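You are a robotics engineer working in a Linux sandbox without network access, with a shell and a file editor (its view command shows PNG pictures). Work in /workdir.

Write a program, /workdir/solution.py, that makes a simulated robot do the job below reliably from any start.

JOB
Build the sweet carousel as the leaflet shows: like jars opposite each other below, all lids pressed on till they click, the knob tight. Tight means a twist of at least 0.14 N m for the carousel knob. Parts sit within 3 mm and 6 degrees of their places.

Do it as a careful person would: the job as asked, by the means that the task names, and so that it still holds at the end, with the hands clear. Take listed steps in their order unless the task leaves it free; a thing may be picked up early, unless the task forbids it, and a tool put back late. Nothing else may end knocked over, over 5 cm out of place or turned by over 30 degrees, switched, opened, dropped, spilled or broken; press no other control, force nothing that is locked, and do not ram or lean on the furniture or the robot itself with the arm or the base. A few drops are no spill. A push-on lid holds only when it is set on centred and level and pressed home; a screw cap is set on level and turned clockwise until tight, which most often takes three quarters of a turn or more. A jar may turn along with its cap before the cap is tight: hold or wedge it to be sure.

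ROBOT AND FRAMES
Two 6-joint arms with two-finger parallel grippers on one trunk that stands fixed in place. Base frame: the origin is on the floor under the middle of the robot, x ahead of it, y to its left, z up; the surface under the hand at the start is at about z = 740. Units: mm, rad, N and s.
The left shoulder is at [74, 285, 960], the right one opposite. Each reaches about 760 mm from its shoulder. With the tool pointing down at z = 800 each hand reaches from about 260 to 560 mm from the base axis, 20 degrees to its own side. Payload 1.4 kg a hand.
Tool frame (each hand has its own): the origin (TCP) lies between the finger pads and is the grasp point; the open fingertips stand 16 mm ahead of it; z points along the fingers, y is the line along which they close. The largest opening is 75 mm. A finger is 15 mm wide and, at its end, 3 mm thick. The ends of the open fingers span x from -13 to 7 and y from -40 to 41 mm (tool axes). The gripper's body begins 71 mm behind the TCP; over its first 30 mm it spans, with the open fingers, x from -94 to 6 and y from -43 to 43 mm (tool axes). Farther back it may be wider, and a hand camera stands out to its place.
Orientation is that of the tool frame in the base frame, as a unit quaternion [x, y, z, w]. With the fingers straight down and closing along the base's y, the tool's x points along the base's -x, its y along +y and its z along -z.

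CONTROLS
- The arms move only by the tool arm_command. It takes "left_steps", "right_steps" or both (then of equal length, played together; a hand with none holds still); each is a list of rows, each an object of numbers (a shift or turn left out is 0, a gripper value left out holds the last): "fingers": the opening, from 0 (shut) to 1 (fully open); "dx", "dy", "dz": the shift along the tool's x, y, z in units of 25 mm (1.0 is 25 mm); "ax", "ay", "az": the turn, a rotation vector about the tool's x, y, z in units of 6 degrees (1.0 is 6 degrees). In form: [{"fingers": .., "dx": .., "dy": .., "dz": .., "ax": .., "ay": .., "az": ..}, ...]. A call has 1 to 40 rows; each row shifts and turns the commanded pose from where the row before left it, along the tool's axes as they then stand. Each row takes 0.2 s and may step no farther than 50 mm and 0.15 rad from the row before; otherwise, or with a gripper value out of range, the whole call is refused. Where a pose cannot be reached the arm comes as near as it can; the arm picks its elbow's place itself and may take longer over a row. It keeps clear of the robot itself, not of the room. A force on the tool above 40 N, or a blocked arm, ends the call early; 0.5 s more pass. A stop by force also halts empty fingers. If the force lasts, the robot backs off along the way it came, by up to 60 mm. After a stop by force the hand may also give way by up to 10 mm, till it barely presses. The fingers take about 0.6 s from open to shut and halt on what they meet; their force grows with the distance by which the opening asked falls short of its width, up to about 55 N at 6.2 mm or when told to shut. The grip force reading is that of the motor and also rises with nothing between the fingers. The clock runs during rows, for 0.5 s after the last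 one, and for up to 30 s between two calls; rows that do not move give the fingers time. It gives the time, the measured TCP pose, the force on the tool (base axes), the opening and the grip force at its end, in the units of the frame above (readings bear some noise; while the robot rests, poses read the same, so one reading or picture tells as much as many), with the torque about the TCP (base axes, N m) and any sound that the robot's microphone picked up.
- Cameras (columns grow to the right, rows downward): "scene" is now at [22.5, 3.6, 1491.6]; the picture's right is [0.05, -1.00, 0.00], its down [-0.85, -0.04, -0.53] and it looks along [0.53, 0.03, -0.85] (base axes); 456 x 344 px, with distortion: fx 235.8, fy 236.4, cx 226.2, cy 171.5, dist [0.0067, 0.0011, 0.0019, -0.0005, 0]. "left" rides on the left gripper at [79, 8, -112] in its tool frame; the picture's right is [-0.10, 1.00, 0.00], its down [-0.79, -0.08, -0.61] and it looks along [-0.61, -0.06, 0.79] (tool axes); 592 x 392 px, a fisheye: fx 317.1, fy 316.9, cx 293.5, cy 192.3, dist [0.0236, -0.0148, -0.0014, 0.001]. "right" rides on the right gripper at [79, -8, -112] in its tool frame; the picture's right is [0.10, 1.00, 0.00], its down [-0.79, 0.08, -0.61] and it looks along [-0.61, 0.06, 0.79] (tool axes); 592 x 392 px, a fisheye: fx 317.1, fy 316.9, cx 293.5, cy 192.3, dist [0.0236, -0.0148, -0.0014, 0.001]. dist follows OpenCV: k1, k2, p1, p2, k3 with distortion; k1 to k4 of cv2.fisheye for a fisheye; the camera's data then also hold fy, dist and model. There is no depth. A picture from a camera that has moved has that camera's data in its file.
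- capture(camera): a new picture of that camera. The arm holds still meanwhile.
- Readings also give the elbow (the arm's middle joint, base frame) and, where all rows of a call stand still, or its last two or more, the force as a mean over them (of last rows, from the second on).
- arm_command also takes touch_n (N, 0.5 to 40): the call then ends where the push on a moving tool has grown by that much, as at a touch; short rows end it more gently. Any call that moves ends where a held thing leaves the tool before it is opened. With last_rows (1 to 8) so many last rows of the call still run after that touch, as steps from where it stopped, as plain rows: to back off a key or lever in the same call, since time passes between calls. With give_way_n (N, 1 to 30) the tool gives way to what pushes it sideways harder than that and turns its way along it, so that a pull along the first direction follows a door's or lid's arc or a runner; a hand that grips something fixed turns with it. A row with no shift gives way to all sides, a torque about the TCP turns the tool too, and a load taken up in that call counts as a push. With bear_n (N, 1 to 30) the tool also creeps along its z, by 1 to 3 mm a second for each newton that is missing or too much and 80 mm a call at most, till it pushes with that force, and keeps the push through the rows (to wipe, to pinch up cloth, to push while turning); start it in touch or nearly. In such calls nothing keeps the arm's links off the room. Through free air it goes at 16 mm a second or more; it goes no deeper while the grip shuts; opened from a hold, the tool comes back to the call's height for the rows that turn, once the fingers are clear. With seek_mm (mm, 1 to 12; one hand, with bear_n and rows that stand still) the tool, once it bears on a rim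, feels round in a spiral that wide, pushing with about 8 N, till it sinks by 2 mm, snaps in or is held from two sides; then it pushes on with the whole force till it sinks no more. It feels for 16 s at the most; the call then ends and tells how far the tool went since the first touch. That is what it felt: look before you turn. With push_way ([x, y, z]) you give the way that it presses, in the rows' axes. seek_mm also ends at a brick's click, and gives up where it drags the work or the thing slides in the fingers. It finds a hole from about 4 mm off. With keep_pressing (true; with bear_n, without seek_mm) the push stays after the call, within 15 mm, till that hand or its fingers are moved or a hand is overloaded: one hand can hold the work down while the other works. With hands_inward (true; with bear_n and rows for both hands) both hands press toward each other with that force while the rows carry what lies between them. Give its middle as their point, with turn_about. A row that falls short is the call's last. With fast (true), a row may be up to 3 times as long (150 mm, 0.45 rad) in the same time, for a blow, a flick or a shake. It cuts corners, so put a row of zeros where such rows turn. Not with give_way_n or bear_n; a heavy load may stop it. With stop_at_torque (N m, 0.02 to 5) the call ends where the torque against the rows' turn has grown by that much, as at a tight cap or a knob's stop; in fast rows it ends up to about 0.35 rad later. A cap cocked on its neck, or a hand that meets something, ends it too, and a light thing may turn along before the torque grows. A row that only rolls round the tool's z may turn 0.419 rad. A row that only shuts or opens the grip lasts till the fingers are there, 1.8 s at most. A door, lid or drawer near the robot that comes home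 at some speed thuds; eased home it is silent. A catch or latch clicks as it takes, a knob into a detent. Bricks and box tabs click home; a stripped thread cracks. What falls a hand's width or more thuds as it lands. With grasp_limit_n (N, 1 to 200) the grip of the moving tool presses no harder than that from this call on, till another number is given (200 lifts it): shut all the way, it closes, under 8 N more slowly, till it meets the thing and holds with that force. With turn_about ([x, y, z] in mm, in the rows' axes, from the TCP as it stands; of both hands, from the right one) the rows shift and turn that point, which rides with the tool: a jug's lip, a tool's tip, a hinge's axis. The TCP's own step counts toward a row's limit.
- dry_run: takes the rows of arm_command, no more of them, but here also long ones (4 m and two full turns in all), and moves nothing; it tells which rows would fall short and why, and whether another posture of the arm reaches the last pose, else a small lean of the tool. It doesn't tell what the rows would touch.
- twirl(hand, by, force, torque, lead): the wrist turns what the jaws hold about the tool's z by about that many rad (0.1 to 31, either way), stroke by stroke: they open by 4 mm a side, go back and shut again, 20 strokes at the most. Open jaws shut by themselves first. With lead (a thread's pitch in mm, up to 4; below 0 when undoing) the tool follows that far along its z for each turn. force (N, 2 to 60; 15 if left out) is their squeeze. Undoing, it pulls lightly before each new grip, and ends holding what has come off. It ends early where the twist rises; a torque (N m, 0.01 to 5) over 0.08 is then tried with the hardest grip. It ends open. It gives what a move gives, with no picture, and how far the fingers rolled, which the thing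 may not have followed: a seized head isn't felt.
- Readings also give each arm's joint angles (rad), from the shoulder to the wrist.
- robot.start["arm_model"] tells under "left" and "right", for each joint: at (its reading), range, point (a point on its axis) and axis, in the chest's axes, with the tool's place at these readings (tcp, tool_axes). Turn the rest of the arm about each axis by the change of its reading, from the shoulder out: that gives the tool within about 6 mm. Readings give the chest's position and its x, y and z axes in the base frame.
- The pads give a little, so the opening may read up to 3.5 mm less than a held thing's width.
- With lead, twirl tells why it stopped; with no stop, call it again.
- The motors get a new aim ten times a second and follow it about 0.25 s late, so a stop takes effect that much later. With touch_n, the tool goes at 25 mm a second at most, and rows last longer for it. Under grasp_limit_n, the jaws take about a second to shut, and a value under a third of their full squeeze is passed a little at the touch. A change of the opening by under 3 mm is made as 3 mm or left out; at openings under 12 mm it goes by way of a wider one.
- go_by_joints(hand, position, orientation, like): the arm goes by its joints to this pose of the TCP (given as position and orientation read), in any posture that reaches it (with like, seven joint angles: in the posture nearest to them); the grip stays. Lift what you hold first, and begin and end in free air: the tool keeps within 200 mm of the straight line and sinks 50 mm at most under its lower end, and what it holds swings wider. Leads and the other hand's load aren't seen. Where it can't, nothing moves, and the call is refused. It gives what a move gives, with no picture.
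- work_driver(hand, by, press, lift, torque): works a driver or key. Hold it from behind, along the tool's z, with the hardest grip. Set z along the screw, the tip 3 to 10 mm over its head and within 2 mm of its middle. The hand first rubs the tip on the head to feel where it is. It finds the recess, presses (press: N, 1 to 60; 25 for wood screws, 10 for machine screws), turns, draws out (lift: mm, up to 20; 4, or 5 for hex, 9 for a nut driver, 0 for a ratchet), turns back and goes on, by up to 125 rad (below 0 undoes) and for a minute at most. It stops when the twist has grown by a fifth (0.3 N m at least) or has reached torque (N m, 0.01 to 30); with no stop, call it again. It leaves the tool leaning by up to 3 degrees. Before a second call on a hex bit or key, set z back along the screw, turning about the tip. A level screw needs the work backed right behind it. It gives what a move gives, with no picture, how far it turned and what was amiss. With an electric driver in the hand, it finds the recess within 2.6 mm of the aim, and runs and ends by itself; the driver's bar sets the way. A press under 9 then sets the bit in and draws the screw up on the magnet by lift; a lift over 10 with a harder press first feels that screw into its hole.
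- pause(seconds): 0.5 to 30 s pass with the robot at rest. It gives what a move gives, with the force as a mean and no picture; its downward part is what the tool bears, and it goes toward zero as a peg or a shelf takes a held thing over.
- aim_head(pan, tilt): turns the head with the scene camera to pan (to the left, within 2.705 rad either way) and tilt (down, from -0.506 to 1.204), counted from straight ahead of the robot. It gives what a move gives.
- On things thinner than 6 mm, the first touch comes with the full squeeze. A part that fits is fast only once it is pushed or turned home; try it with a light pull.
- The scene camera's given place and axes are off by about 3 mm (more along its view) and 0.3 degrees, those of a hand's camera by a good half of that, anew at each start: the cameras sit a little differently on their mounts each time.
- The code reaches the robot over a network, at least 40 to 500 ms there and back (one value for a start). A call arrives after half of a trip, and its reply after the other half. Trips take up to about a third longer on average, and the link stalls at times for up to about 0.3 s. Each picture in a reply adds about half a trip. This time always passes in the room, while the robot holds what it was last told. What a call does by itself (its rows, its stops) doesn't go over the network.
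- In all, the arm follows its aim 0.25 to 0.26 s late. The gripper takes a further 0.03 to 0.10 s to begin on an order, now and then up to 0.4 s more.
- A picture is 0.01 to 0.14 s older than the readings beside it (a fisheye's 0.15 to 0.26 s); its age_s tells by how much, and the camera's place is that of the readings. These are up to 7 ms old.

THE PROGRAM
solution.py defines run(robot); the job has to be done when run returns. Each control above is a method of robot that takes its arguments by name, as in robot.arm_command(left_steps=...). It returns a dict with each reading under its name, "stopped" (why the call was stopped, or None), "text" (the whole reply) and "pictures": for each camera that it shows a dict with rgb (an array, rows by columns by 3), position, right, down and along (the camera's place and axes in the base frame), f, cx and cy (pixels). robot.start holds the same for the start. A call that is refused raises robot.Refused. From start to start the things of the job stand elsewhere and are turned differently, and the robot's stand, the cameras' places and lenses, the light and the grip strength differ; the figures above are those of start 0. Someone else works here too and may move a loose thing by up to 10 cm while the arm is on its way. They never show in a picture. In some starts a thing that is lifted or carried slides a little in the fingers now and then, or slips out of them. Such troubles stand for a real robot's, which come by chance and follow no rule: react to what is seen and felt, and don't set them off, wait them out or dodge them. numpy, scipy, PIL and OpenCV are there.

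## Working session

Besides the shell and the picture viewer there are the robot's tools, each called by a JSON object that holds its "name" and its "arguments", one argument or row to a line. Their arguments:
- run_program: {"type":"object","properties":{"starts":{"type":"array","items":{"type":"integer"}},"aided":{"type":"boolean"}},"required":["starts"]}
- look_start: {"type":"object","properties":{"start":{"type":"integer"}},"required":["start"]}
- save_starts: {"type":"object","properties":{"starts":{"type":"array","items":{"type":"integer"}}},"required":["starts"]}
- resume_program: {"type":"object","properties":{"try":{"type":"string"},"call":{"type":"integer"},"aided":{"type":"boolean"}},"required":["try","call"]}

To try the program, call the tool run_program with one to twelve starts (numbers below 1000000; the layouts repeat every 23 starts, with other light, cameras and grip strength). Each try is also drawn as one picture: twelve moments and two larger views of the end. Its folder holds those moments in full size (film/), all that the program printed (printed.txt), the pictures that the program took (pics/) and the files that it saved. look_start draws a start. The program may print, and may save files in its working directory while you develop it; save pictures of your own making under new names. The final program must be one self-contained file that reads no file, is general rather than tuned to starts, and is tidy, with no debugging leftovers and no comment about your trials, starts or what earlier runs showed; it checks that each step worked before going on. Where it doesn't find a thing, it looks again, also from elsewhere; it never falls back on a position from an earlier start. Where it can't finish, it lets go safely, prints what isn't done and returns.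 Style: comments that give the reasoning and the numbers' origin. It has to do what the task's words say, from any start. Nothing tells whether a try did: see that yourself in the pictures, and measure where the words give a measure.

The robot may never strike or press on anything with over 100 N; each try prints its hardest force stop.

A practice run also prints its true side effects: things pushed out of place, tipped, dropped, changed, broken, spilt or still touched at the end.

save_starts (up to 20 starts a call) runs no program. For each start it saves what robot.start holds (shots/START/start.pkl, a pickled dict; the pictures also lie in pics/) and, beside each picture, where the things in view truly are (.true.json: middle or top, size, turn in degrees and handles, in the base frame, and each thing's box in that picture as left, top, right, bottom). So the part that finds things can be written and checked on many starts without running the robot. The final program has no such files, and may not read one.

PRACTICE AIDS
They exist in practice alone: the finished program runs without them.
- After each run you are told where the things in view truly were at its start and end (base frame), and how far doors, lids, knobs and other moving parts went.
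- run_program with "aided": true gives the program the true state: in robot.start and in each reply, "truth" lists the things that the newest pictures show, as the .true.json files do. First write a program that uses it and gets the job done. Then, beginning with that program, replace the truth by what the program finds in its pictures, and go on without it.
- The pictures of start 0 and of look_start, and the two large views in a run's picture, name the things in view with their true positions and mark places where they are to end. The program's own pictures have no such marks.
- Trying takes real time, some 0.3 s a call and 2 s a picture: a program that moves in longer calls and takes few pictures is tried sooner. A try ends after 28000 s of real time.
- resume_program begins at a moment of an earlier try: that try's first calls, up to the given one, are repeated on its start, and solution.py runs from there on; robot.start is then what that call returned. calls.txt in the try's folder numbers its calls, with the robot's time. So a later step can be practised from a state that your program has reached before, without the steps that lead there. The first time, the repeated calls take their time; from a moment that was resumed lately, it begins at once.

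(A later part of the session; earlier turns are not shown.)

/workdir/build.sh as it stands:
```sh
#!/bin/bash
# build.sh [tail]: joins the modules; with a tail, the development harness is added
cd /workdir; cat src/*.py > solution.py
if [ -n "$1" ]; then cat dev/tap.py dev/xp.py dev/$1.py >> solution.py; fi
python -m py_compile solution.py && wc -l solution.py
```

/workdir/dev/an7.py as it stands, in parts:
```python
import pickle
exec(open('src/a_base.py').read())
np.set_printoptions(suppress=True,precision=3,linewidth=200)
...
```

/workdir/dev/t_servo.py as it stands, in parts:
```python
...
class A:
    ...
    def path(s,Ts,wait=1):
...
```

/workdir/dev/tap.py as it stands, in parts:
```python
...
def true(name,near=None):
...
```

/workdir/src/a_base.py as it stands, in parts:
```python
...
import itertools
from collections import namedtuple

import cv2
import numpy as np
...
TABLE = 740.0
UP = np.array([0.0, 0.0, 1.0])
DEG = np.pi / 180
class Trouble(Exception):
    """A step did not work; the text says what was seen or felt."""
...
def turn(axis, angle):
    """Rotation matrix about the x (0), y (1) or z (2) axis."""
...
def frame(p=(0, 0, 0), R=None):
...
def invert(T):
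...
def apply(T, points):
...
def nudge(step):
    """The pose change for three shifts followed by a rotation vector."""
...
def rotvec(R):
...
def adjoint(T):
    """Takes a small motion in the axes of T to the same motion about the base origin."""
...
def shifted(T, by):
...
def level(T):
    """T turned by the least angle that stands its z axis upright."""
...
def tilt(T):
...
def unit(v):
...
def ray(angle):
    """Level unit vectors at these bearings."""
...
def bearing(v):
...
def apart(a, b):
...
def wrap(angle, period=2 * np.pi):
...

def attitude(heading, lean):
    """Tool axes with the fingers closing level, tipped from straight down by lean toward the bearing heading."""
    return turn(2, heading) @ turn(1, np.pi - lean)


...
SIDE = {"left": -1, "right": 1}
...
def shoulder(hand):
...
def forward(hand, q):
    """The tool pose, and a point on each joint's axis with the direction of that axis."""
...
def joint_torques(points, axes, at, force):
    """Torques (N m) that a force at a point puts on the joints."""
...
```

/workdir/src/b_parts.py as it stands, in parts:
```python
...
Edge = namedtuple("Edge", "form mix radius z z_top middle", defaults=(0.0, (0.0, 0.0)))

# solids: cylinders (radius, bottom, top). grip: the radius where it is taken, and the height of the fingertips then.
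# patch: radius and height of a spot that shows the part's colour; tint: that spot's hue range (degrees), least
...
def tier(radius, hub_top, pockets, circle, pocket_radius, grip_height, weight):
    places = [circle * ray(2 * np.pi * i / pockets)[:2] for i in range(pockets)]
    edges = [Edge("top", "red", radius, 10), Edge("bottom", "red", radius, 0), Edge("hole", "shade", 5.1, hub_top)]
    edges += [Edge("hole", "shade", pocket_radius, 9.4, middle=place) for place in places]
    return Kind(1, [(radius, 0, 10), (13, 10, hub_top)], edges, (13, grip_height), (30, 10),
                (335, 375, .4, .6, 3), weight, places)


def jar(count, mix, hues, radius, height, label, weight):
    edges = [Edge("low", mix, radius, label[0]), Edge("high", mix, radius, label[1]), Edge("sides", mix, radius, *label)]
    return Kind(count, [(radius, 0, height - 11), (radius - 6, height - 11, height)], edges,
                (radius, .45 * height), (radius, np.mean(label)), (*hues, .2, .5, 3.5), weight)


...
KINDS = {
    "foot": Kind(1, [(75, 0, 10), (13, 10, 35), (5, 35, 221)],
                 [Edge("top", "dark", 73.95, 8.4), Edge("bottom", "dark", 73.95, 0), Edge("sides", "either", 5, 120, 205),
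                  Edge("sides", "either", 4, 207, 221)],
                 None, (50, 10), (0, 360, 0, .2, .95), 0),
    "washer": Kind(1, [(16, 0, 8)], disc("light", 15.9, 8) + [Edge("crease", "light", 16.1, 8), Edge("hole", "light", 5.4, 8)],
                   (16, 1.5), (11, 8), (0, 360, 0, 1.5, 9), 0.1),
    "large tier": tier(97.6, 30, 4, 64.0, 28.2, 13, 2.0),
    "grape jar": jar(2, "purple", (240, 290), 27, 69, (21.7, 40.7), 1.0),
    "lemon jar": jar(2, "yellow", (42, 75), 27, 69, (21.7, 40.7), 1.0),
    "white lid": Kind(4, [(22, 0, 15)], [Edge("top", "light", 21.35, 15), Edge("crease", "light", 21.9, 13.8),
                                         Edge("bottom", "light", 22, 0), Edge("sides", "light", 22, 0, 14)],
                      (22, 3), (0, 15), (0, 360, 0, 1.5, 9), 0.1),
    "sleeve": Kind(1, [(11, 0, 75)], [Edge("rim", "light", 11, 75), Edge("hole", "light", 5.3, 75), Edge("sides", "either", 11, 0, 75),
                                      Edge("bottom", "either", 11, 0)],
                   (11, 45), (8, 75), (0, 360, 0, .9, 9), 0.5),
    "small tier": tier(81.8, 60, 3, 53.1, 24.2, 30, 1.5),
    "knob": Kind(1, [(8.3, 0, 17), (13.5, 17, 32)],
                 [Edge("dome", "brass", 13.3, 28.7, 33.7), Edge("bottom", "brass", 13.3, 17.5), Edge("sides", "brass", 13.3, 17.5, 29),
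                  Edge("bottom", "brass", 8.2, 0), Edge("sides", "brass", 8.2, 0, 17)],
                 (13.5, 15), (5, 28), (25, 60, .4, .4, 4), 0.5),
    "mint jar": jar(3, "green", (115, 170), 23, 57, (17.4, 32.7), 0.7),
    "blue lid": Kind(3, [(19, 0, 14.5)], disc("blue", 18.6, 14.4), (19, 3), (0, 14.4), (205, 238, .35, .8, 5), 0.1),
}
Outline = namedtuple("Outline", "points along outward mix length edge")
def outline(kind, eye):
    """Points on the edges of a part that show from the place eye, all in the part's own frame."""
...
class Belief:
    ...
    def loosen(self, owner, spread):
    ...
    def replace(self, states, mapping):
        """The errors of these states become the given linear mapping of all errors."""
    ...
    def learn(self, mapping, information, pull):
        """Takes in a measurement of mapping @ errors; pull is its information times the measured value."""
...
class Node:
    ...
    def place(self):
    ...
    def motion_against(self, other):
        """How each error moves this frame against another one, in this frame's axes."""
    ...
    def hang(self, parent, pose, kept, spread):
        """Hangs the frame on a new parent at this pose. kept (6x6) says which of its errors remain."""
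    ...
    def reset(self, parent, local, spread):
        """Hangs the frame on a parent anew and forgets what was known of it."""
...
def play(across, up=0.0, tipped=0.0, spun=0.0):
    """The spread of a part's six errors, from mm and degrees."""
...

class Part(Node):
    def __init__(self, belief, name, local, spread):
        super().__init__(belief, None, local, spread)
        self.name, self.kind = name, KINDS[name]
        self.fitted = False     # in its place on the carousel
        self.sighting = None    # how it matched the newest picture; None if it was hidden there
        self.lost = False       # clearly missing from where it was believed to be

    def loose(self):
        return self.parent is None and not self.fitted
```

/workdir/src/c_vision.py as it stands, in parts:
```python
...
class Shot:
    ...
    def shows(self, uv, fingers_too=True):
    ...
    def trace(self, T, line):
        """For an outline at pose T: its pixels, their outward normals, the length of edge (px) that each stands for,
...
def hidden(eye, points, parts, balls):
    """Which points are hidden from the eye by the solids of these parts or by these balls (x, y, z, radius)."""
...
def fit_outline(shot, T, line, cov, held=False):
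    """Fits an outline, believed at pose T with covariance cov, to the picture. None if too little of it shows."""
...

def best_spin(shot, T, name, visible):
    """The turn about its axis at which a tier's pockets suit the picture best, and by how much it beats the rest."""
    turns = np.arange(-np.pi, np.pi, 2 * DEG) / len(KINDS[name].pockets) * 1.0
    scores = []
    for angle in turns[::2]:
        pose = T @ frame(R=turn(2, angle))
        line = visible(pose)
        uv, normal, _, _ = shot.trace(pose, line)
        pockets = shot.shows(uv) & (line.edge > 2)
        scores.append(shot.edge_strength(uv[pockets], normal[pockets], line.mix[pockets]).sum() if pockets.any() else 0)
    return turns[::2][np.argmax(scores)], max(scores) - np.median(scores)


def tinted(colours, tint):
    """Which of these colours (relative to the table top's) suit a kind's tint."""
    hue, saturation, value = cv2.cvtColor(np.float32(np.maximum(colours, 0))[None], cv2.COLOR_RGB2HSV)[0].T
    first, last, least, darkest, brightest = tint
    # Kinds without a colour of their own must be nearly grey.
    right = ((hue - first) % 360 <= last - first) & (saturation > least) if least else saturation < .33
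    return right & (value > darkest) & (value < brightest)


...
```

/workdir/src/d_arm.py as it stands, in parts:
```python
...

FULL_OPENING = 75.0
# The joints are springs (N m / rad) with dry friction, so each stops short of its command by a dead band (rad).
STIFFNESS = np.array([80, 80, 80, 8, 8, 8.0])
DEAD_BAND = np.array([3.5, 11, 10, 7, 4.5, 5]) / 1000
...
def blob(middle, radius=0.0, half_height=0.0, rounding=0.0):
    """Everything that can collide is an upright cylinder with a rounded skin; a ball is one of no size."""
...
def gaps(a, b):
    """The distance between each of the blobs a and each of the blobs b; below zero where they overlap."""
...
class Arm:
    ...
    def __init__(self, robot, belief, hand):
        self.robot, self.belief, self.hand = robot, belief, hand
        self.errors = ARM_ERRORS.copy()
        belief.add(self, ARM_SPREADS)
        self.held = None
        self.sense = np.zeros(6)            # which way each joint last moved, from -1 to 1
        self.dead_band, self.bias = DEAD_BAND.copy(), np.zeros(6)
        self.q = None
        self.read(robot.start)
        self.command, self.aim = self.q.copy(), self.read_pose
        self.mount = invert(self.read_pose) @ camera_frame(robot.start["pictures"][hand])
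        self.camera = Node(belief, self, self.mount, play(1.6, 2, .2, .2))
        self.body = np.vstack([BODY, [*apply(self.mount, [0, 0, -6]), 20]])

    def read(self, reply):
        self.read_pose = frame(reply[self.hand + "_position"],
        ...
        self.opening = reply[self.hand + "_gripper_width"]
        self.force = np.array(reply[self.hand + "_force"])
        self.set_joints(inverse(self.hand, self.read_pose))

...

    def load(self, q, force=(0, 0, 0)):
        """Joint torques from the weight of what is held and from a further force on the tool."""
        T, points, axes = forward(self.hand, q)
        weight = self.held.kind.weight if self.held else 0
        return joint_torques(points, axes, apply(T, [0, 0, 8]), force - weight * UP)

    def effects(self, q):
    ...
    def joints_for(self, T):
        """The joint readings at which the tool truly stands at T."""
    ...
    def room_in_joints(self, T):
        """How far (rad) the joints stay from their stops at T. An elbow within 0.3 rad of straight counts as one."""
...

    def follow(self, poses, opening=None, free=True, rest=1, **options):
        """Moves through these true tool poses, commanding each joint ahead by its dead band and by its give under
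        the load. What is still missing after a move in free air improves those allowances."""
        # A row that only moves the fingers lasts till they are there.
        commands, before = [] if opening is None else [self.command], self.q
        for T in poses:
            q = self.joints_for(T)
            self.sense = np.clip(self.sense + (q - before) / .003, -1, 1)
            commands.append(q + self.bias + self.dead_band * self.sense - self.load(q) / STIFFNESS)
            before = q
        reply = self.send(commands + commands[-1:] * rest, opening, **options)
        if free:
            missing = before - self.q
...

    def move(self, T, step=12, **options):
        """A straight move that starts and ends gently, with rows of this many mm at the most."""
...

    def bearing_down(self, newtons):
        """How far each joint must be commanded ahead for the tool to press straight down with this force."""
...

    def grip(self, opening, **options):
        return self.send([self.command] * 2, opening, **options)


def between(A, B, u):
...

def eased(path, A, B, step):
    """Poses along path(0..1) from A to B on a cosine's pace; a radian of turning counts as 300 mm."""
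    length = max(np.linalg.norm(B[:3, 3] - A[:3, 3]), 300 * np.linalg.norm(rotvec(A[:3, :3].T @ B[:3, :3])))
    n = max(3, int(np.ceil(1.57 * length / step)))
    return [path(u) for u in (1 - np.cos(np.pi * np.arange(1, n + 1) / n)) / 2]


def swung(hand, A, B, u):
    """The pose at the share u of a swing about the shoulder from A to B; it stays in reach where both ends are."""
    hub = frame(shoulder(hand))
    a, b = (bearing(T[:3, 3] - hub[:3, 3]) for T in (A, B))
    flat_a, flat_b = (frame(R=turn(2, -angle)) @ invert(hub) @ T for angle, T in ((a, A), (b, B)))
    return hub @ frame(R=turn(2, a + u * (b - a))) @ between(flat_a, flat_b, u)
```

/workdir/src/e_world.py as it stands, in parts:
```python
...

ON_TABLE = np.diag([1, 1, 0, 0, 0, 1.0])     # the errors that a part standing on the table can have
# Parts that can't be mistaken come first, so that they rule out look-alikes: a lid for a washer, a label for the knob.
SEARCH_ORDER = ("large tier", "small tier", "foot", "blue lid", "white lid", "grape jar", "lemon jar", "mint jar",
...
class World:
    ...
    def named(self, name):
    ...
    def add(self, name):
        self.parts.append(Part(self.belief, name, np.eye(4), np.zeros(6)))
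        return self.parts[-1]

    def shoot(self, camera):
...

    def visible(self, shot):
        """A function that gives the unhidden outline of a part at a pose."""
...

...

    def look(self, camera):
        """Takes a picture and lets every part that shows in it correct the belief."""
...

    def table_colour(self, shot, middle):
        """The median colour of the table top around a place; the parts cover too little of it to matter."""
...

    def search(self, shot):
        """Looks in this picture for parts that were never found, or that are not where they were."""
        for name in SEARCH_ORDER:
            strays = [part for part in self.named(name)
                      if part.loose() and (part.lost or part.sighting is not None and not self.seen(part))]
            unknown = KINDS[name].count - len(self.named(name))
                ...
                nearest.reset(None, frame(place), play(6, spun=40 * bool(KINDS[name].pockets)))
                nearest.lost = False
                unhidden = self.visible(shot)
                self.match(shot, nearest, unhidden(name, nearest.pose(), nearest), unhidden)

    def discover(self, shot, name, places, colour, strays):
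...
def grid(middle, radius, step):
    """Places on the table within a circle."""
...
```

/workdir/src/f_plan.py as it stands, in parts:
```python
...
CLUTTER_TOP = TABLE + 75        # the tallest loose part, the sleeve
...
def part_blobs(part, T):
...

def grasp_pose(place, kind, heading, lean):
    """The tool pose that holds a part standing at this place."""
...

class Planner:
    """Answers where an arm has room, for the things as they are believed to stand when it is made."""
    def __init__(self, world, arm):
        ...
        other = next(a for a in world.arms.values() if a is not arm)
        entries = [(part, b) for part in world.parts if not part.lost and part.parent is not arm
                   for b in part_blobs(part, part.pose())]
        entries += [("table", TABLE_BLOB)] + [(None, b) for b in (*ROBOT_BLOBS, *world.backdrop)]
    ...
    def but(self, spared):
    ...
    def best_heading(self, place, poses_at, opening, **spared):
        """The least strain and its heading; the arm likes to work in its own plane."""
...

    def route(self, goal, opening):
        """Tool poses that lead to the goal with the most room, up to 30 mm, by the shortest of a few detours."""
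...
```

View /workdir/v/a.png

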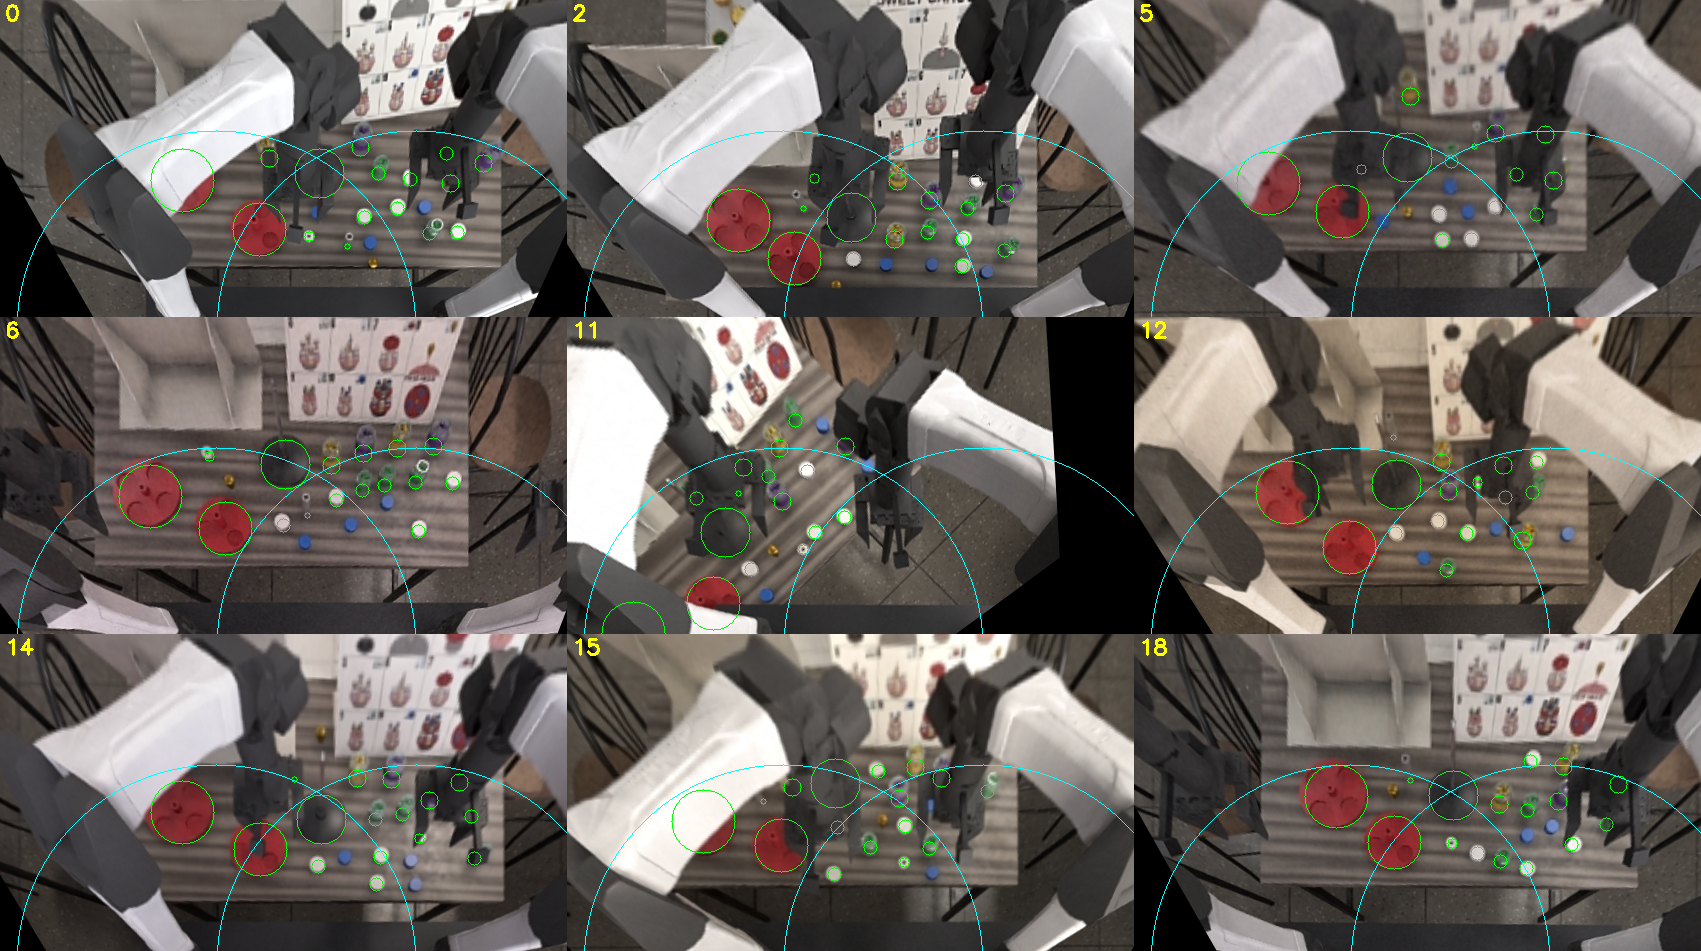

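```bash
cd /workdir; cat src/*.py > /tmp/sol.py; cat > dev/lay.py <<'E'
import pickle,glob,json,sys
exec(open('/tmp/sol.py').read())
NAME={'carousel foot':'foot','nylon washer':'washer','large carousel tier':'large tier','small carousel tier':'small tier','lemon drop jar':'lemon jar','grape drop jar':'grape jar','mint drop jar':'mint jar','spindle sleeve':'sleeve','large jar lid':'white lid'}
class R:
    def __init__(s,k): s.start=pickle.load(open(f'shots/{k}/start.pkl','rb'))
    def capture(s,camera): return s.start
out={}
for k in range(23):
    w=World(R(k)); T={}
    for f in glob.glob(f'shots/{k}/pics/*.true.json'):
        for t in json.load(open(f))['things']: T[(NAME.get(t['name'],t['name']),tuple(t['centre'][:2]))]=t
    for c in ('scene','left','right'): w.look(c)
    L=[(n,np.array(c)) for n,c in T]
    for p in w.parts:
        if p.name in('knob','blue lid') or not any(n==p.name and apart(c,p.place())<25 for n,c in L): L.append((p.name,p.place()[:2]))
    out[k]=L
    miss={n:KINDS[n].count-sum(a==n for a,_ in L) for n in KINDS}
    print(k,' '.join('%s:%d/%d'%(n[0],apart(c,shoulder('left')),apart(c,shoulder('right'))) for n,c in L if n in('knob','blue lid')),{n:m for n,m in miss.items() if m},flush=True)
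pickle.dump(out,open('dev/layouts.pkl','wb'))
E
time python dev/lay.py
```

```text
0 b:528/296 b:722/367 k:503/238 b:464/459 {}
1 b:624/246 b:392/296 b:882/434 k:676/228 {}
2 b:364/353 b:484/252 b:630/175 k:202/464 {'washer': -1, 'white lid': -2}
3 b:449/365 b:411/494 b:830/539 k:473/453 {'sleeve': -1}
4 b:441/411 b:415/316 b:678/295 k:475/729 {'white lid': -1, 'sleeve': -1, 'mint jar': -1}
5 b:337/598 b:496/431 b:519/523 k:384/550 {'washer': -1, 'sleeve': -1}
6 b:407/457 b:540/414 b:665/437 k:483/734 {}
7 b:422/334 b:601/216 b:713/238 k:356/336 {'washer': -1, 'grape jar': -1, 'white lid': -1, 'sleeve': -1, 'mint jar': -1}
8 b:333/393 b:641/267 b:728/332 {'lemon jar': -1, 'sleeve': -1, 'knob': 1}
9 b:556/549 b:518/297 k:593/400 b:756/579 {}
10 b:507/362 b:596/280 b:649/239 k:457/391 {'washer': -1}
11 b:163/668 b:670/818 b:595/641 k:282/685 {'lemon jar': -1, 'sleeve': -1}
12 b:342/466 b:557/388 b:727/336 k:672/593 {'washer': -1, 'sleeve': -1}
13 b:300/458 b:404/357 b:558/300 k:214/549 {'white lid': -1}
14 b:497/385 b:635/237 b:653/308 {'lemon jar': -1, 'white lid': -1, 'knob': 1}
15 b:522/313 k:515/519 b:690/406 b:648/504 {'white lid': -1}
16 b:459/529 b:419/384 b:616/526 k:290/619 {'grape jar': -1}
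17 b:518/367 b:420/331 b:592/282 k:477/275 {'white lid': -1}
18 b:649/388 b:723/407 k:519/684 {'blue lid': 1}
19 b:338/489 b:318/593 b:521/388 k:390/391 {'lemon jar': -1}
20 b:712/801 b:455/448 b:625/319 k:414/413 {'sleeve': -1}
21 b:514/360 b:552/215 k:448/375 {'white lid': -1, 'blue lid': 1}
22 b:361/436 b:472/286 b:548/331 k:330/498 {'lemon jar': -1, 'sleeve': -1}
real	2m10.986s
user	2m28.880s
sys	0m10.610s
```

```bash
cd /workdir; grep -h -i -B2 -A2 'snap' runs/012*/trace.txt | cut -c1-260; python - <<'E'
import pickle
L=pickle.load(open('/workdir/runs/012_start0/log.pkl','rb'))
for n,k,r in L:
    if 'snap' in r['text']: print(list(r)); print(r['text'][-500:])
E
grep -h TEXT runs/*/trace.txt | sed 's/^\[[^]]*\] *//' | cut -c1-200 | sort | uniq -c | sort -rn | head; ls runs/010_start0 | head -30; cat runs/013_start0/trace.txt | cut -c1-230 | tail -22
```

```text
[111 262s] 15 moved [-10.1  10.7 -10.2] F [2.13, -1.79, 12.86] M [0.09, 0.03, -0.01] dq [ 5.5 79.9 40.9 73.   1.5  7.4] pos err 63.702328267711124
[112 263s] 18 moved [-12.4  12.6 -11.4] F [-0.23, 0.43, 14.08] M [0.05, -0.02, -0.01] dq [  4.1 106.8  35.6  99.1  -0.3   7.7] pos err 77.35027924025944
[113 265s]   TEXT heard: snap
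[113 265s] 21 moved [-13.4  14.4 -12.8] F [-1.43, 0.84, 16.57] M [0.05, -0.03, -0.04] dq [  3.3 118.6  58.  107.7  -3.8  11.2] pos err 91.1496940590412
[114 267s] 24 moved [-14.5  16.6 -15. ] F [1.19, -1.02, 20.4] M [0.09, -0.04, -0.07] dq [  3.1 132.9  72.5 121.7  -7.9  11. ] pos err 103.7282195580631
['stopped', 'text', 'time', 'left_position', 'left_orientation', 'left_force', 'left_mean force', 'left_moment', 'left_gripper_width', 'left_gripper_force', 'left_joint angles', 'left_elbow', 'right_position', 'right_orientation', 'right_force', 'right_mean force', 'right_moment', 'right_gripper_width', 'right_gripper_force', 'right_joint angles', 'right_elbow', "left joints allow a turn about the tool's z of", 'chest position', 'chest axes', 'head pan, tilt', 'heard', 'truth', 'pictures']
27, 0.849, -0.023, 0.017]
right_force: [-1.1, -0.5, -0.3]
right_mean force: [0.42, -0.23, -0.89]
right_moment: [-0.04, 0.01, 0.0]
right_gripper_width: 58.1
right_gripper_force: 0.1
right_joint angles: [-1.185, 0.035, 0.0, 1.674, 1.381, 1.588, -0.075]
right_elbow: [71.1, -327.1, 1224.0]
left joints allow a turn about the tool's z of: [2.094, -2.094]
chest position: [-0.2, -0.0, 960.0]
chest axes: [[1.0, 0.0, 0.0002], [0.0, 1.0, 0.0], [-0.0002, 0.0, 1.0]]
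head pan, tilt: [0.051, 1.016]
heard: snap
      1 TEXT stopped in row 4 (right hand): the arm was blocked; the commanded pose is now the measured one
      1 TEXT stopped in row 4 (left hand): the arm was blocked (hand on something outside); the commanded pose is now the measured one
      1 TEXT heard: thud
      1 TEXT heard: snap
calls.txt
ck_tier.pkl
ck_washer.pkl
film
film.png
log.pkl
o019.jpg
o021.jpg
o026.jpg
o028.jpg
o029.jpg
o032.jpg
o036.jpg
o040.jpg
o042.jpg
o044.jpg
o049.jpg
o051.jpg
o052.jpg
o055.jpg
o059.jpg
o063.jpg
pics
printed.txt
solution.py
trace.txt
[100 225s] [([530.0, -8.0, 923.0], [892.0, 954.0], 1, -101.0)] [([530.0, -7.0, 850.0], [740.0, 961.0], 0, -87.0)]
[101 228s] released left part [526.7  -2.2 939.3] tilt 0.0 F [-0.5  0.1 -0.4] e [  3.1 -18.    0.8 -14.6  -1.4   6.7] bias [ 3.9 -4.2 -0.7  1.7  0.6  3.9] w 39.8
[103 230s] look left lt:1.0/0 st:0.9/0 n 11
[103 230s] seat [  0.   -0.1 148.1] [0.3 0.2 0.3 0.2 0.2 0.3] [([531.0, -7.0, 918.0], [888.0, 948.0], 0, -101.0)] [([530.0, -7.0, 850.0], [740.0, 961.0], 0, -87.0)]
[103 230s] CHECKPOINT small
[105 236s] look left lt:0.9/0 kk:0.6/0 n 14
[107 239s] look left kk:0.7/0 n 11
[110 246s] taken left part [ 251.8 -159.   779.2] tilt 1.2 F [ 0.5 -1.4 -2.8] e [  5.  -12.7  -4.7 -17.5   2.3   4.6] bias [ 2.9 -5.7 -0.6 -1.4  0.6  3.3] w 27.0
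[110 246s] place cost 0.2609213766478086 0.0
[111 252s] above left part [-2.6 -0.2 31.2] tilt 0.6 F [ 4.6 -2.9  1.1] e [ -1.   -8.7 -12.2 -11.3  -0.5   2.3] bias [ 1.7 -5.6 -3.7 -1.6  0.3  3. ] w 27.0
[112 252s] look left st:0.9/0 kk:0.7/1 n 9
[112 252s] looked left part [-4.  -0.5 31.7] tilt 1.8 F [ 4.6 -2.9  1.1] e [ -2.4  -8.1 -10.5 -13.7  -1.7   1.2] bias [ 1.7 -5.6 -3.7 -1.6  0.3  3. ] w 27.0
[114 255s] look left st:0.9/0 kk:0.7/0 n 10
[114 255s] hover left part [-1.2 -0.2  9.1] tilt 0.1 F [-2.9  1.7 -1.2] e [ -0.1  -6.7  -5.  -13.3   0.2   1.8] bias [ 1.7 -5.5 -3.  -3.1  1.1  3.2] w 27.0
[114 255s] sd [0.5 1.  0.4 0.6 0.4 0.1] [] [528.8  -4.7 970.1] [530.   -4.5 740. ]
[114 255s] CHECKPOINT knob_hover
[116 259s] in3 left part [-1.7  1.6 -3.9] tilt 0.6 F [ 3.7 -2.   1.1] e [  0.9 -10.5   0.1 -26.4   0.4   3.2] bias [ 2.1 -4.5 -3.1 -3.5  2.5  3.5] w 27.0
[117 261s] in8 left part [-1.5  1.5 -4.5] tilt 0.2 F [ 1.8 -0.9  1.3] e [  1.   -2.3   0.4 -25.8  -3.2   2.5] bias [ 2.1 -4.5 -3.1 -3.5  2.5  3.5] w 27.0
[118 261s] look left st:0.9/0 kk:0.6/0 n 8
[118 261s] in left part [-1.8  1.5 -3.6] tilt 0.3 F [ 1.8 -0.9  1.3] e [ -0.9  -2.1   2.8 -29.1  -5.1   1.6] bias [ 2.1 -4.5 -3.1 -3.5  2.5  3.5] w 27.0
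[118 261s] []
[118 261s] CHECKPOINT knob_on
```

```bash
cd /workdir; cp -r src /tmp/src_bak; python - <<'E'
import re
def sub(f,a,b):
    s=open(f).read(); assert s.count(a)==1,(f,a,s.count(a)); open(f,'w').write(s.replace(a,b))
f='src/a_base.py'
sub(f,"from collections import namedtuple\n","from collections import namedtuple\nfrom contextlib import contextmanager\n")
sub(f,'''def attitude(heading, lean):''','''def cheapest(options):
    """Of tuples that begin with a cost, the one with the least."""
    return min(options, key=lambda option: option[0])


def attitude(heading, lean):''')
f='src/b_parts.py'
sub(f,"# solids: cylinders (radius, bottom, top). grip: the radius where it is taken, and the height of the fingertips then.",
"# solids: cylinders (radius, bottom, top). grip: the radius where it is taken, the fingertips' usual and greatest height.")
sub(f,"edges, (13, grip_height), (30, 10),","edges, (13, grip_height, hub_top - 12), (30, 10),")
sub(f,"(radius, .45 * height), (radius","(radius, .45 * height, height - 22), (radius")
sub(f,"(16, 1.5), (11, 8)","(16, 1.5, 3), (11, 8)")
sub(f,"28.2, 13, 2.0)","28.2, 13, 2.6)")
sub(f,'(240, 290), 27, 69, (21.7, 40.7), 1.0)','(240, 290), 27, 69, (21.7, 40.7), 1.15)')
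sub(f,'(42, 75), 27, 69, (21.7, 40.7), 1.0)','(42, 75), 27, 69, (21.7, 40.7), 1.15)')
sub(f,"(22, 3), (0, 15)","(22, 3, 8), (0, 15)")
sub(f,"(11, 45), (8, 75)","(11, 45, 60), (8, 75)")
sub(f,"24.2, 30, 1.5)","24.2, 30, 2.0)")
sub(f,'''Edge("bottom", "brass", 13.3, 17.5), Edge("sides", "brass", 13.3, 17.5, 29),''','''Edge("sides", "brass", 13.3, 17.5, 29),''')
sub(f,"(13.5, 15), (5, 28)","(13.5, 15, 24), (5, 28)")
sub(f,"(19, 3), (0, 14.4)","(19, 3, 8), (0, 14.4)")
s=open(f).read(); i=s.index("class Part(Node):")
s=s[:i]+'''class Seat(namedtuple("Seat", "host spot catches play")):
    """A place for a part. spot: where its underside ends, in the frame of the host (None: on the table).
    catches: the heights above that at which it can catch on its way down. play: how loosely it sits there."""

    def place(self):
        return apply(self.host.pose(), self.spot) if self.host else np.array(self.spot)

    def tier(self):
        """The tier that the seat turns with, if any."""
        return self.host and next((part for part in self.host.chain() if part.kind.pockets), None)


class Part(Node):
    def __init__(self, belief, name):
        super().__init__(belief, None, np.eye(4), np.zeros(6))
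        self.name, self.kind = name, KINDS[name]
        self.sighting = None    # how it matched the newest picture; None if it was hidden there
        self.credit = 0         # recent pictures that showed it on the table, less those that did not
        self.lost = False       # clearly missing from where it was believed to be
        self.seat = None        # where it was last let go
        self.fitted = False     # seen to sit properly in its seat on the carousel
        self.fast = False       # a lid that has clicked, or the knob once it is tight
        self.failures = 0       # attempts to make it fast that did not work

    def chain(self):
        """This part and those that bear it, from the top down."""
        return [self] + (self.parent.chain() if isinstance(self.parent, Part) else [])

    def settle(self, slack=0):
        """Expects the part in its seat again, as loosely as it sits there and by this slack more."""
        host, pose = self.seat.host, self.pose()
        spin = turn(2, bearing((invert(host.pose()) @ pose if host else pose)[:3, 0]))
        spot = self.seat.spot if host else [*pose[:2, 3], TABLE]
        self.reset(host, frame(spot, spin), self.seat.play + slack)

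    def spin_unknown(self):
        last = self.states.stop - 1
        return len(self.kind.pockets) > 0 and self.belief.cov[last, last] > (6 * DEG) ** 2

    def spin_by(self, angle, doubt):
        """The part has turned about its axis by this angle, give or take so many degrees."""
        kept = np.diag([1, 1, 1, 1, 1, 0]) @ adjoint(frame(R=turn(2, -angle)))
        self.hang(self.parent, self.pose() @ frame(R=turn(2, angle)), kept, play(0, spun=doubt))

    @contextmanager
    def turned(self, angle):
        """Imagines the part, and all that it carries, turned by this angle for a moment."""
        local = self.local
        self.local = local @ frame(R=turn(2, angle))
        try:
            yield
        finally:
            self.local = local
'''
open(f,'w').write(s)

f='src/c_vision.py'
s=open(f).read(); i=s.index("def best_spin"); j=s.index("def tinted"); open(f,'w').write(s[:i]+s[j:])

f='src/d_arm.py'
sub(f,"[80, 80, 80, 8, 8, 8.0]","[80, 80, 80, 10, 10, 10.0]")
sub(f,'''        self.held = None
''','''        self.held, self.heard = None, ""
''')
sub(f,'''        self.force = np.array(reply[self.hand + "_force"])
''','''        self.heard += str(reply.get("heard") or "")
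''')
sub(f,'''    def load(self, q, force=(0, 0, 0)):
        """Joint torques from the weight of what is held and from a further force on the tool."""
        T, points, axes = forward(self.hand, q)
        weight = self.held.kind.weight if self.held else 0
        return joint_torques(points, axes, apply(T, [0, 0, 8]), force - weight * UP)
''','''    def load(self, q, push=0.0):
        """Joint torques from the weight of what is held, and from pushing down with the fingertips."""
        T, points, axes = forward(self.hand, q)
        weight = self.held.kind.weight if self.held else 0
        return joint_torques(points, axes, apply(T, [0, 0, 8] if self.held else FINGERTIP), (push - weight) * UP)
''')
sub(f,"FULL_OPENING = 75.0\n","FULL_OPENING = 75.0\nFINGERTIP = np.array([6.5, 0, 16])      # the corner of the fingers that is lowest when the tool leans\n")
sub(f,'''    def follow(self, poses, opening=None, free=True, rest=1, **options):
        """Moves through these true tool poses, commanding each joint ahead by its dead band and by its give under
        the load. What is still missing after a move in free air improves those allowances."""''',
'''    def follow(self, poses, opening=None, free=True, push=0.0, rest=1):
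        """Moves through these true tool poses, pushing down with so many newtons (one figure, or one for each pose).
        Each joint is commanded ahead by its dead band and by its give under the load. What is still missing after
        a move in free air improves those allowances."""''')
sub(f,'''        for T in poses:
            q = self.joints_for(T)''','''        for T, newtons in zip(poses, np.broadcast_to(push, len(poses))):
            q = self.joints_for(T)''')
sub(f,"self.load(q) / STIFFNESS)","self.load(q, newtons) / STIFFNESS)")
sub(f,"commands[-1:] * rest, opening, **options)","commands[-1:] * rest, opening)")
s=open(f).read(); i=s.index("    def bearing_down"); j=s.index("    def grip(")
s=s[:i]+'''    def strength(self, T):
        """The hardest push (N) at T: an arm counts as blocked once its command runs 130 mm or 0.43 rad ahead."""
        q = self.joints_for(T)
        step = invert(forward(self.hand, q)[0]) @ forward(self.hand, q - self.load(q, 20) / STIFFNESS)[0]
        return 20 * min(125 / np.linalg.norm(step[:3, 3]), .41 / np.linalg.norm(rotvec(step[:3, :3])))

'''+s[j:]
i=s.index("def swung")
s=s[:i]+'''def swung(hand, A, B, u):
    """The pose at the share u of a swing about the shoulder from A to B; it stays in reach where both ends are."""
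    hub = frame(shoulder(hand))
    a, b = (bearing(T[:3, 3] - hub[:3, 3]) for T in (A, B))
    flat_a, flat_b = (frame(R=turn(2, -angle)) @ invert(hub) @ T for angle, T in ((a, A), (b, B)))
    flat = between(flat_a, flat_b, u)
    # Far out it keeps to the chord, since an arc would bulge toward whatever stands behind the parts.
    flat[0, 3] = max(min(flat[0, 3], 350), flat[0, 3] * np.cos((b - a) / 2) / np.cos((b - a) * (u - .5)))
    return hub @ frame(R=turn(2, a + u * (b - a))) @ flat
'''
open(f,'w').write(s)

f='src/e_world.py'
sub(f,"ON_TABLE = np.diag([1, 1, 0, 0, 0, 1.0])     # the errors that a part standing on the table can have\n","")
sub(f,"Part(self.belief, name, np.eye(4), np.zeros(6))","Part(self.belief, name)")
s=open(f).read(); i=s.index("    def visible(self, shot):"); j=s.index("    def table_colour")
s=s[:i]+'''    def loose(self, part):
        """Whether it stands on the table with nothing on it."""
        return part.parent is None and not any(other.parent is part for other in self.parts)

    def seen(self, part):
        return part.sighting is not None and part.sighting.share > 0

    def missed(self, part):
        """Whether the newest picture should have shown the part, but did not."""
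        return part.sighting is not None and part.sighting.share == 0

    def outlines(self, shot, parts):
        """The unhidden outline of each of these parts."""
        eye = shot.camera.pose()[:3, 3]
        poses = {part: part.pose() for part in self.parts if not part.lost}
        balls = np.vstack([np.vstack(arm.balls(arm.pose(), arm.opening)) + [0, 0, 0, 4]
                           for arm in self.arms.values() if arm.camera is not shot.camera])
        lines = {}
        for part in parts:
            T = poses[part]
            line = outline(part.name, apply(invert(T), eye))
            if part.parent:
                # Off the table, a white part may show against the still whiter leaflet.
                line.mix[(line.mix > 0).all(1)] = 0
            # Others are grown by a millimetre, as an edge right beside theirs is spoilt; the part itself is shrunk.
            near = [(other, pose, -1.5 if other is part else 1) for other, pose in poses.items()
                    if np.linalg.norm(np.cross(pose[:3, 3] - eye, unit(T[:3, 3] - eye))) < 330]
            clear = ~hidden(eye, apply(T, line.points), near, balls)
            lines[part] = Outline(*(column[clear] for column in line))
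        return lines

    def look(self, camera):
        """Takes a picture and lets every part that shows in it correct the belief."""
        shot = self.shoot(camera)
        for part in self.parts:
            part.sighting = None
        ahead = [part for part in self.parts if not part.lost and apply(invert(shot.camera.pose()), part.place())[2] > -60]
        # What a tier carries can't be looked for till it is known how the tier is turned.
        for tier in [part for part in ahead if part.spin_unknown()]:
            self.match_anew(shot, tier)
        lines = self.outlines(shot, [part for part in ahead if part.sighting is None
                                     and not any(host.spin_unknown() for host in part.chain())])

        def clearness(part):
            uv, _, length, _ = shot.trace(part.pose(), lines[part])
            return (length * shot.shows(uv) * lines[part].mix.any(1)).sum() / (1 + len(part.kind.pockets))

        # The clearest go first: each match narrows the search for the next.
        for part in sorted((part for part in lines if len(lines[part].points) >= 10), key=clearness, reverse=True):
            self.match(shot, part, lines[part])
        for part in filter(self.loose, ahead):
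            # A miss counts where at least 30 px of outline should have shown.
            doubted = self.missed(part) and part.sighting.length > 30
            part.credit = min(3, part.credit + self.seen(part) - doubted)
            part.lost = doubted and part.credit <= 0
        self.search(shot)
        return shot

    def doubts(self, part):
        """Ever wider covariances for how a part may have moved unnoticed."""
        if isinstance(part.parent, Arm):
            # A held part can shift and swivel between the pads, but only within their plane.
            modes = adjoint(invert(part.local) @ frame([0, 0, 8]))[:, [0, 2, 4]] * [2.5, 2.5, 4 * DEG]
            return [size * modes @ modes.T for size in (0, 1, 9)]
        return [np.diag(play(across) ** 2) for across in ((0, 7) if self.loose(part) else (0,))]

    def match(self, shot, part, line):
        mapping = part.motion_against(shot.camera)
        doubts = self.doubts(part)
        for i, doubt in enumerate(doubts):
            seen = fit_outline(shot, part.pose(), line, mapping @ self.belief.cov @ mapping.T + doubt,
                               held=part.parent is shot.camera.parent)
            if seen is None:
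                return
            # A part that has moved must match better to be believed. The surprise is a chi-square of few degrees.
            if seen.share > (.62 if i else .45) and seen.surprise < (25 if i + 1 == len(doubts) else 14):
                self.belief.cov[part.states, part.states] += doubt
                self.belief.learn(mapping, seen.information, seen.pull)
                part.sighting = seen
                return
            part.sighting = seen._replace(share=0)

    def match_anew(self, shot, part):
        """Matches a part of which it isn't known how it is turned: a tier first by its rim alone."""
        line = self.outlines(shot, [part])[part]
        if part.kind.pockets:
            self.match(shot, part, Outline(*(column[line.edge < 3] for column in line)))
            if self.missed(part) or not self.find_spin(shot, part):
                return
            line = self.outlines(shot, [part])[part]
        self.match(shot, part, line)

    def find_spin(self, shot, tier):
        """Fits a tier's pockets and what stands in them at turns 12 degrees apart, to half a pocket's spacing either
        way. True if one turn suits clearly better than the others."""
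        mapping = tier.motion_against(shot.camera)
        family = [part for part in self.parts if tier in part.chain()]
        half, tries = np.pi / len(tier.kind.pockets), []
        for angle in np.linspace(-half, half, int(half / (6 * DEG)) + 1):
            cov = mapping @ self.belief.cov @ mapping.T
            cov[5], cov[:, 5] = 0, 0
            cov[5, 5] = (2.5 * DEG) ** 2
            with tier.turned(angle):
                pieces = []
                for part, line in self.outlines(shot, family).items():
                    T = invert(tier.pose()) @ part.pose()
                    line = line._replace(points=apply(T, line.points), along=line.along @ T[:3, :3].T,
                                         outward=line.outward @ T[:3, :3].T)
                    pieces.append([column[(line.edge > 2) | (part is not tier)] for column in line])
                seen = fit_outline(shot, tier.pose(), Outline(*map(np.concatenate, zip(*pieces))), cov)
            # Short outlines match by chance, so 30 px are counted against each.
            tries.append((seen.share * seen.length / (seen.length + 30), angle + seen.step[5]) if seen else (0, angle))
        share, angle = max(tries)
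        clear = share > np.median([share for share, _ in tries]) + .15
        if clear:
            tier.spin_by(angle, 2)
        return clear

    def jostle(self, part, spun=4):
        """After a touch, this part and those that bear it may sit anywhere within their play."""
        *seated, base = part.chain()
        for part in seated:
            part.settle(play(0, spun=spun * bool(part.kind.pockets)))
        self.belief.loosen(base, play(.5))

'''+s[j:]
open(f,'w').write(s)
sub(f,'''            strays = [part for part in self.named(name)
                      if part.loose() and (part.lost or part.sighting is not None and not self.seen(part))]''',
'''            strays = [part for part in self.named(name) if self.loose(part) and (part.lost or self.missed(part))]''')
sub(f,'''                nearest.lost = False
                unhidden = self.visible(shot)
                self.match(shot, nearest, unhidden(name, nearest.pose(), nearest), unhidden)
''','''                nearest.lost, nearest.credit = False, 1
                self.match_anew(shot, nearest)
''')

f='src/f_plan.py'
s=open(f).read(); i=s.index("def grasp_pose"); j=s.index("class Planner")
s=s[:i]+'''def fingertip_pose(point, heading, lean):
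    R = attitude(heading, lean)
    return frame(point - R @ FINGERTIP, R)


def grasp_pose(place, kind, heading, lean):
    """The tool pose that holds a part standing at this place."""
    # At a strong lean the camera hangs low; the grip then moves up to keep its middle 25 mm above the table.
    camera = 133 * np.cos(lean) - 76 * np.sin(lean)
    height = np.clip(TABLE + 25 - camera - place[2], *kind.grip[1:])
    # The pad lies ahead of the fingertips' corner by half a fingertip when the tool points down, and evenly about
    # it at 45 degrees.
    return fingertip_pose(place + height * UP - 7.5 * (1 - lean / (45 * DEG)) * ray(heading), heading, lean)


def usual_hold(kind, lean):
    """A part's pose in the tool after it was taken from the table with this lean."""
    return invert(grasp_pose(TABLE * UP, kind, 0.0, lean)) @ frame(TABLE * UP)


def tool_for(hold, place, heading):
    """The tool pose, at this heading, that stands a part with this pose in the tool upright at a place."""
    R = level(frame(R=attitude(heading, 0)) @ hold)[:3, :3] @ hold[:3, :3].T
    R = turn(2, heading - heading_of(R)) @ R
    return frame(place - R @ hold[:3, 3], R)


def heading_of(T):
    return bearing(T[:3, 1]) - np.pi / 2


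def open_width(kind, spare=11):
    return min(FULL_OPENING, 2 * (kind.grip[0] + spare))


def hover_height(kind):
    """How far above its hold the hand waits: fingertips over the part's top, and far enough for an even descent."""
    return max(25, kind.solids[-1][2] - kind.grip[1] + 8)


'''+s[j:]
open(f,'w').write(s)
sub(f,"for part in world.parts if not part.lost and part.parent is not arm\n                   for b in part_blobs(part, part.pose())]","for part in world.parts if part.parent is not arm for b in part_blobs(part, part.pose())]")
sub(f,'''    def route(self, goal, opening):''','''    def pick(self, part, lean, place=None):
        """The least strain of taking a part (from another place, if given) with this lean, and the heading for it."""
        gone, place = ((), part.place()) if place is None else ((part,), place)

        def poses(heading):
            T = grasp_pose(place, part.kind, heading, lean)
            return [T, shifted(T, hover_height(part.kind) * UP)]
        return self.best_heading(place, poses, open_width(part.kind), touched=(part, "table"), gone=gone)

    def setting(self, part, hold, seat):
        """The least strain of setting a part into a seat, the heading for it, and the height from which the part
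        must slide down by itself: on the spindle, the gripper's body stops the hand early."""
        place, top, options = seat.place(), max(seat.catches, default=0), []
        # A slide of up to 80 mm makes no sound, and it starts 20 mm or more below the last catch.
        for slide in range(0, int(np.clip(min(seat.catches, default=0) - 20, 0, 80)) + 1, 10):
            strain, heading = self.best_heading(
                place, lambda heading: [tool_for(hold, place + height * UP, heading) for height in (top + 22, slide)],
                open_width(part.kind, 7), gone=(part,), touched=(seat.host or "table",))
            options.append((strain + slide / 50, heading, slide))
            if strain < .5:
                break
        return cheapest(options)

    def route(self, goal, opening):''')
E
cat > src/g_hands.py <<'E'


# ---------------------------------------------------------------- looking about, taking and setting down

class Hands:
    """The basic skills. One arm works at a time while the other waits at its own side."""

    def __init__(self, robot):
        self.robot, self.world = robot, World(robot)
        self.arms = list(self.world.arms.values())
        self.area = None    # the hull of the parts as they were first found: there is surely table under it

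    def planner(self, arm):
        return Planner(self.world, arm)

    # -- moving about

    def rest_pose(self, arm):
        """Folded and swung outward, where the arm hides nothing from the head."""
        side, ahead = -SIDE[arm.hand], bearing(self.world.middle)
        angle = side * (1.15 + max(side * ahead, 0))
        return frame(shoulder(arm.hand) + 240 * ray(angle) + 45 * UP, attitude(angle, 0))

    def park(self, arm):
        if np.linalg.norm(arm.pose()[:3, 3] - self.rest_pose(arm)[:3, 3]) > 40:
            arm.follow(self.planner(arm).route(self.rest_pose(arm), arm.opening))

    def travel(self, arm, goal, opening=None):
        for other in self.arms:
            if other is not arm:
                self.park(other)
        arm.follow(self.planner(arm).route(goal, max(arm.opening, opening or 0)), opening)

    def unfold(self):
        """Before anything is known, each hand draws back above the spindle's height, and only then swings aside."""
        for arm in self.arms:
            start, rest = arm.pose(), self.rest_pose(arm)
            angle = bearing(start[:3, 3] - shoulder(arm.hand))
            back = frame(shoulder(arm.hand) + 240 * ray(angle) + 45 * UP, start[:3, :3])
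            arm.follow([T for a, b in ((start, back), (back, rest))
                        for T in eased(lambda u: swung(arm.hand, a, b, u), a, b, 35)])

    def withdraw(self, arm, *touched):
        """Draws the open fingers back and up, clear of what they were at."""
        start, planner = arm.pose(), self.planner(arm)
        ways = [up * UP - back * ray(heading_of(start)) for back, up in ((45, 45), (20, 50), (60, 20), (0, 50))]
        strains = [planner.strain([shifted(start, u * way) for u in (.5, 1)], arm.opening, touched=touched) for way in ways]
        arm.move(shifted(start, ways[np.argmin(strains + .3 * np.arange(len(ways)))]), step=20)

    # -- finding

    def peek(self, arm, place, distance=300, slope=45 * DEG, aside=0.0):
        """Looks at a place with a hand's camera, from about this far and this steeply, if the arm can."""
        planner, own = self.planner(arm), bearing(place - shoulder(arm.hand))
        options = []
        for off, more, further in itertools.product(np.arange(-60, 61, 20) * DEG, np.array([0, -12, 12, -24]) * DEG, (0, 50, 100)):
            # The middle of the free view lies 22 degrees ahead of the tool's z.
            R = attitude(own + aside + off, max(68 * DEG - slope - more, 0))
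            eye = place - (distance + further) * (np.cos(slope + more) * ray(own + aside + off) - np.sin(slope + more) * UP)
            options.append((abs(off) + 2 * abs(more) + further / 150, frame(eye - R @ arm.mount[:3, 3], R)))
        for _, T in sorted(options, key=lambda option: option[0]):
            if T[2, 3] > CLUTTER_TOP + 40 and arm.room_in_joints(T) > .1 and planner.room(T, FULL_OPENING) > 35:
                self.travel(arm, T, FULL_OPENING)
                self.world.look(arm.hand)
                return

    def nearest_arms(self, place):
        return sorted(self.arms, key=lambda arm: apart(place, shoulder(arm.hand)))

    def views(self):
        """Looks at the table from one side after another, pausing after each."""
        world = self.world
        yield world.look("scene")
        for aside in (0, .7):
            for part in world.parts:
                if world.loose(part) and (part.lost or part.credit < 2):
                    yield self.peek(self.nearest_arms(part.place())[0], part.place(), 260, 55 * DEG, aside)
        for arm in self.arms:
            self.park(arm)
        yield world.look("scene")
        for arm in self.arms:
            own = bearing(world.middle - shoulder(arm.hand))
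            for off, radius in ((0, 600), (.6, 550), (1.2, 400), (0, 330), (-.6, 500)):
                yield self.peek(arm, np.r_[(shoulder(arm.hand) + radius * ray(own - SIDE[arm.hand] * off))[:2], TABLE], 330, 55 * DEG)
            self.park(arm)
        pan, down = self.robot.start["head pan, tilt"]
        for aside in (.6, -.6):
            self.robot.aim_head(pan=pan + aside, tilt=down)
            world.look("scene")
            yield self.robot.aim_head(pan=pan, tilt=down)

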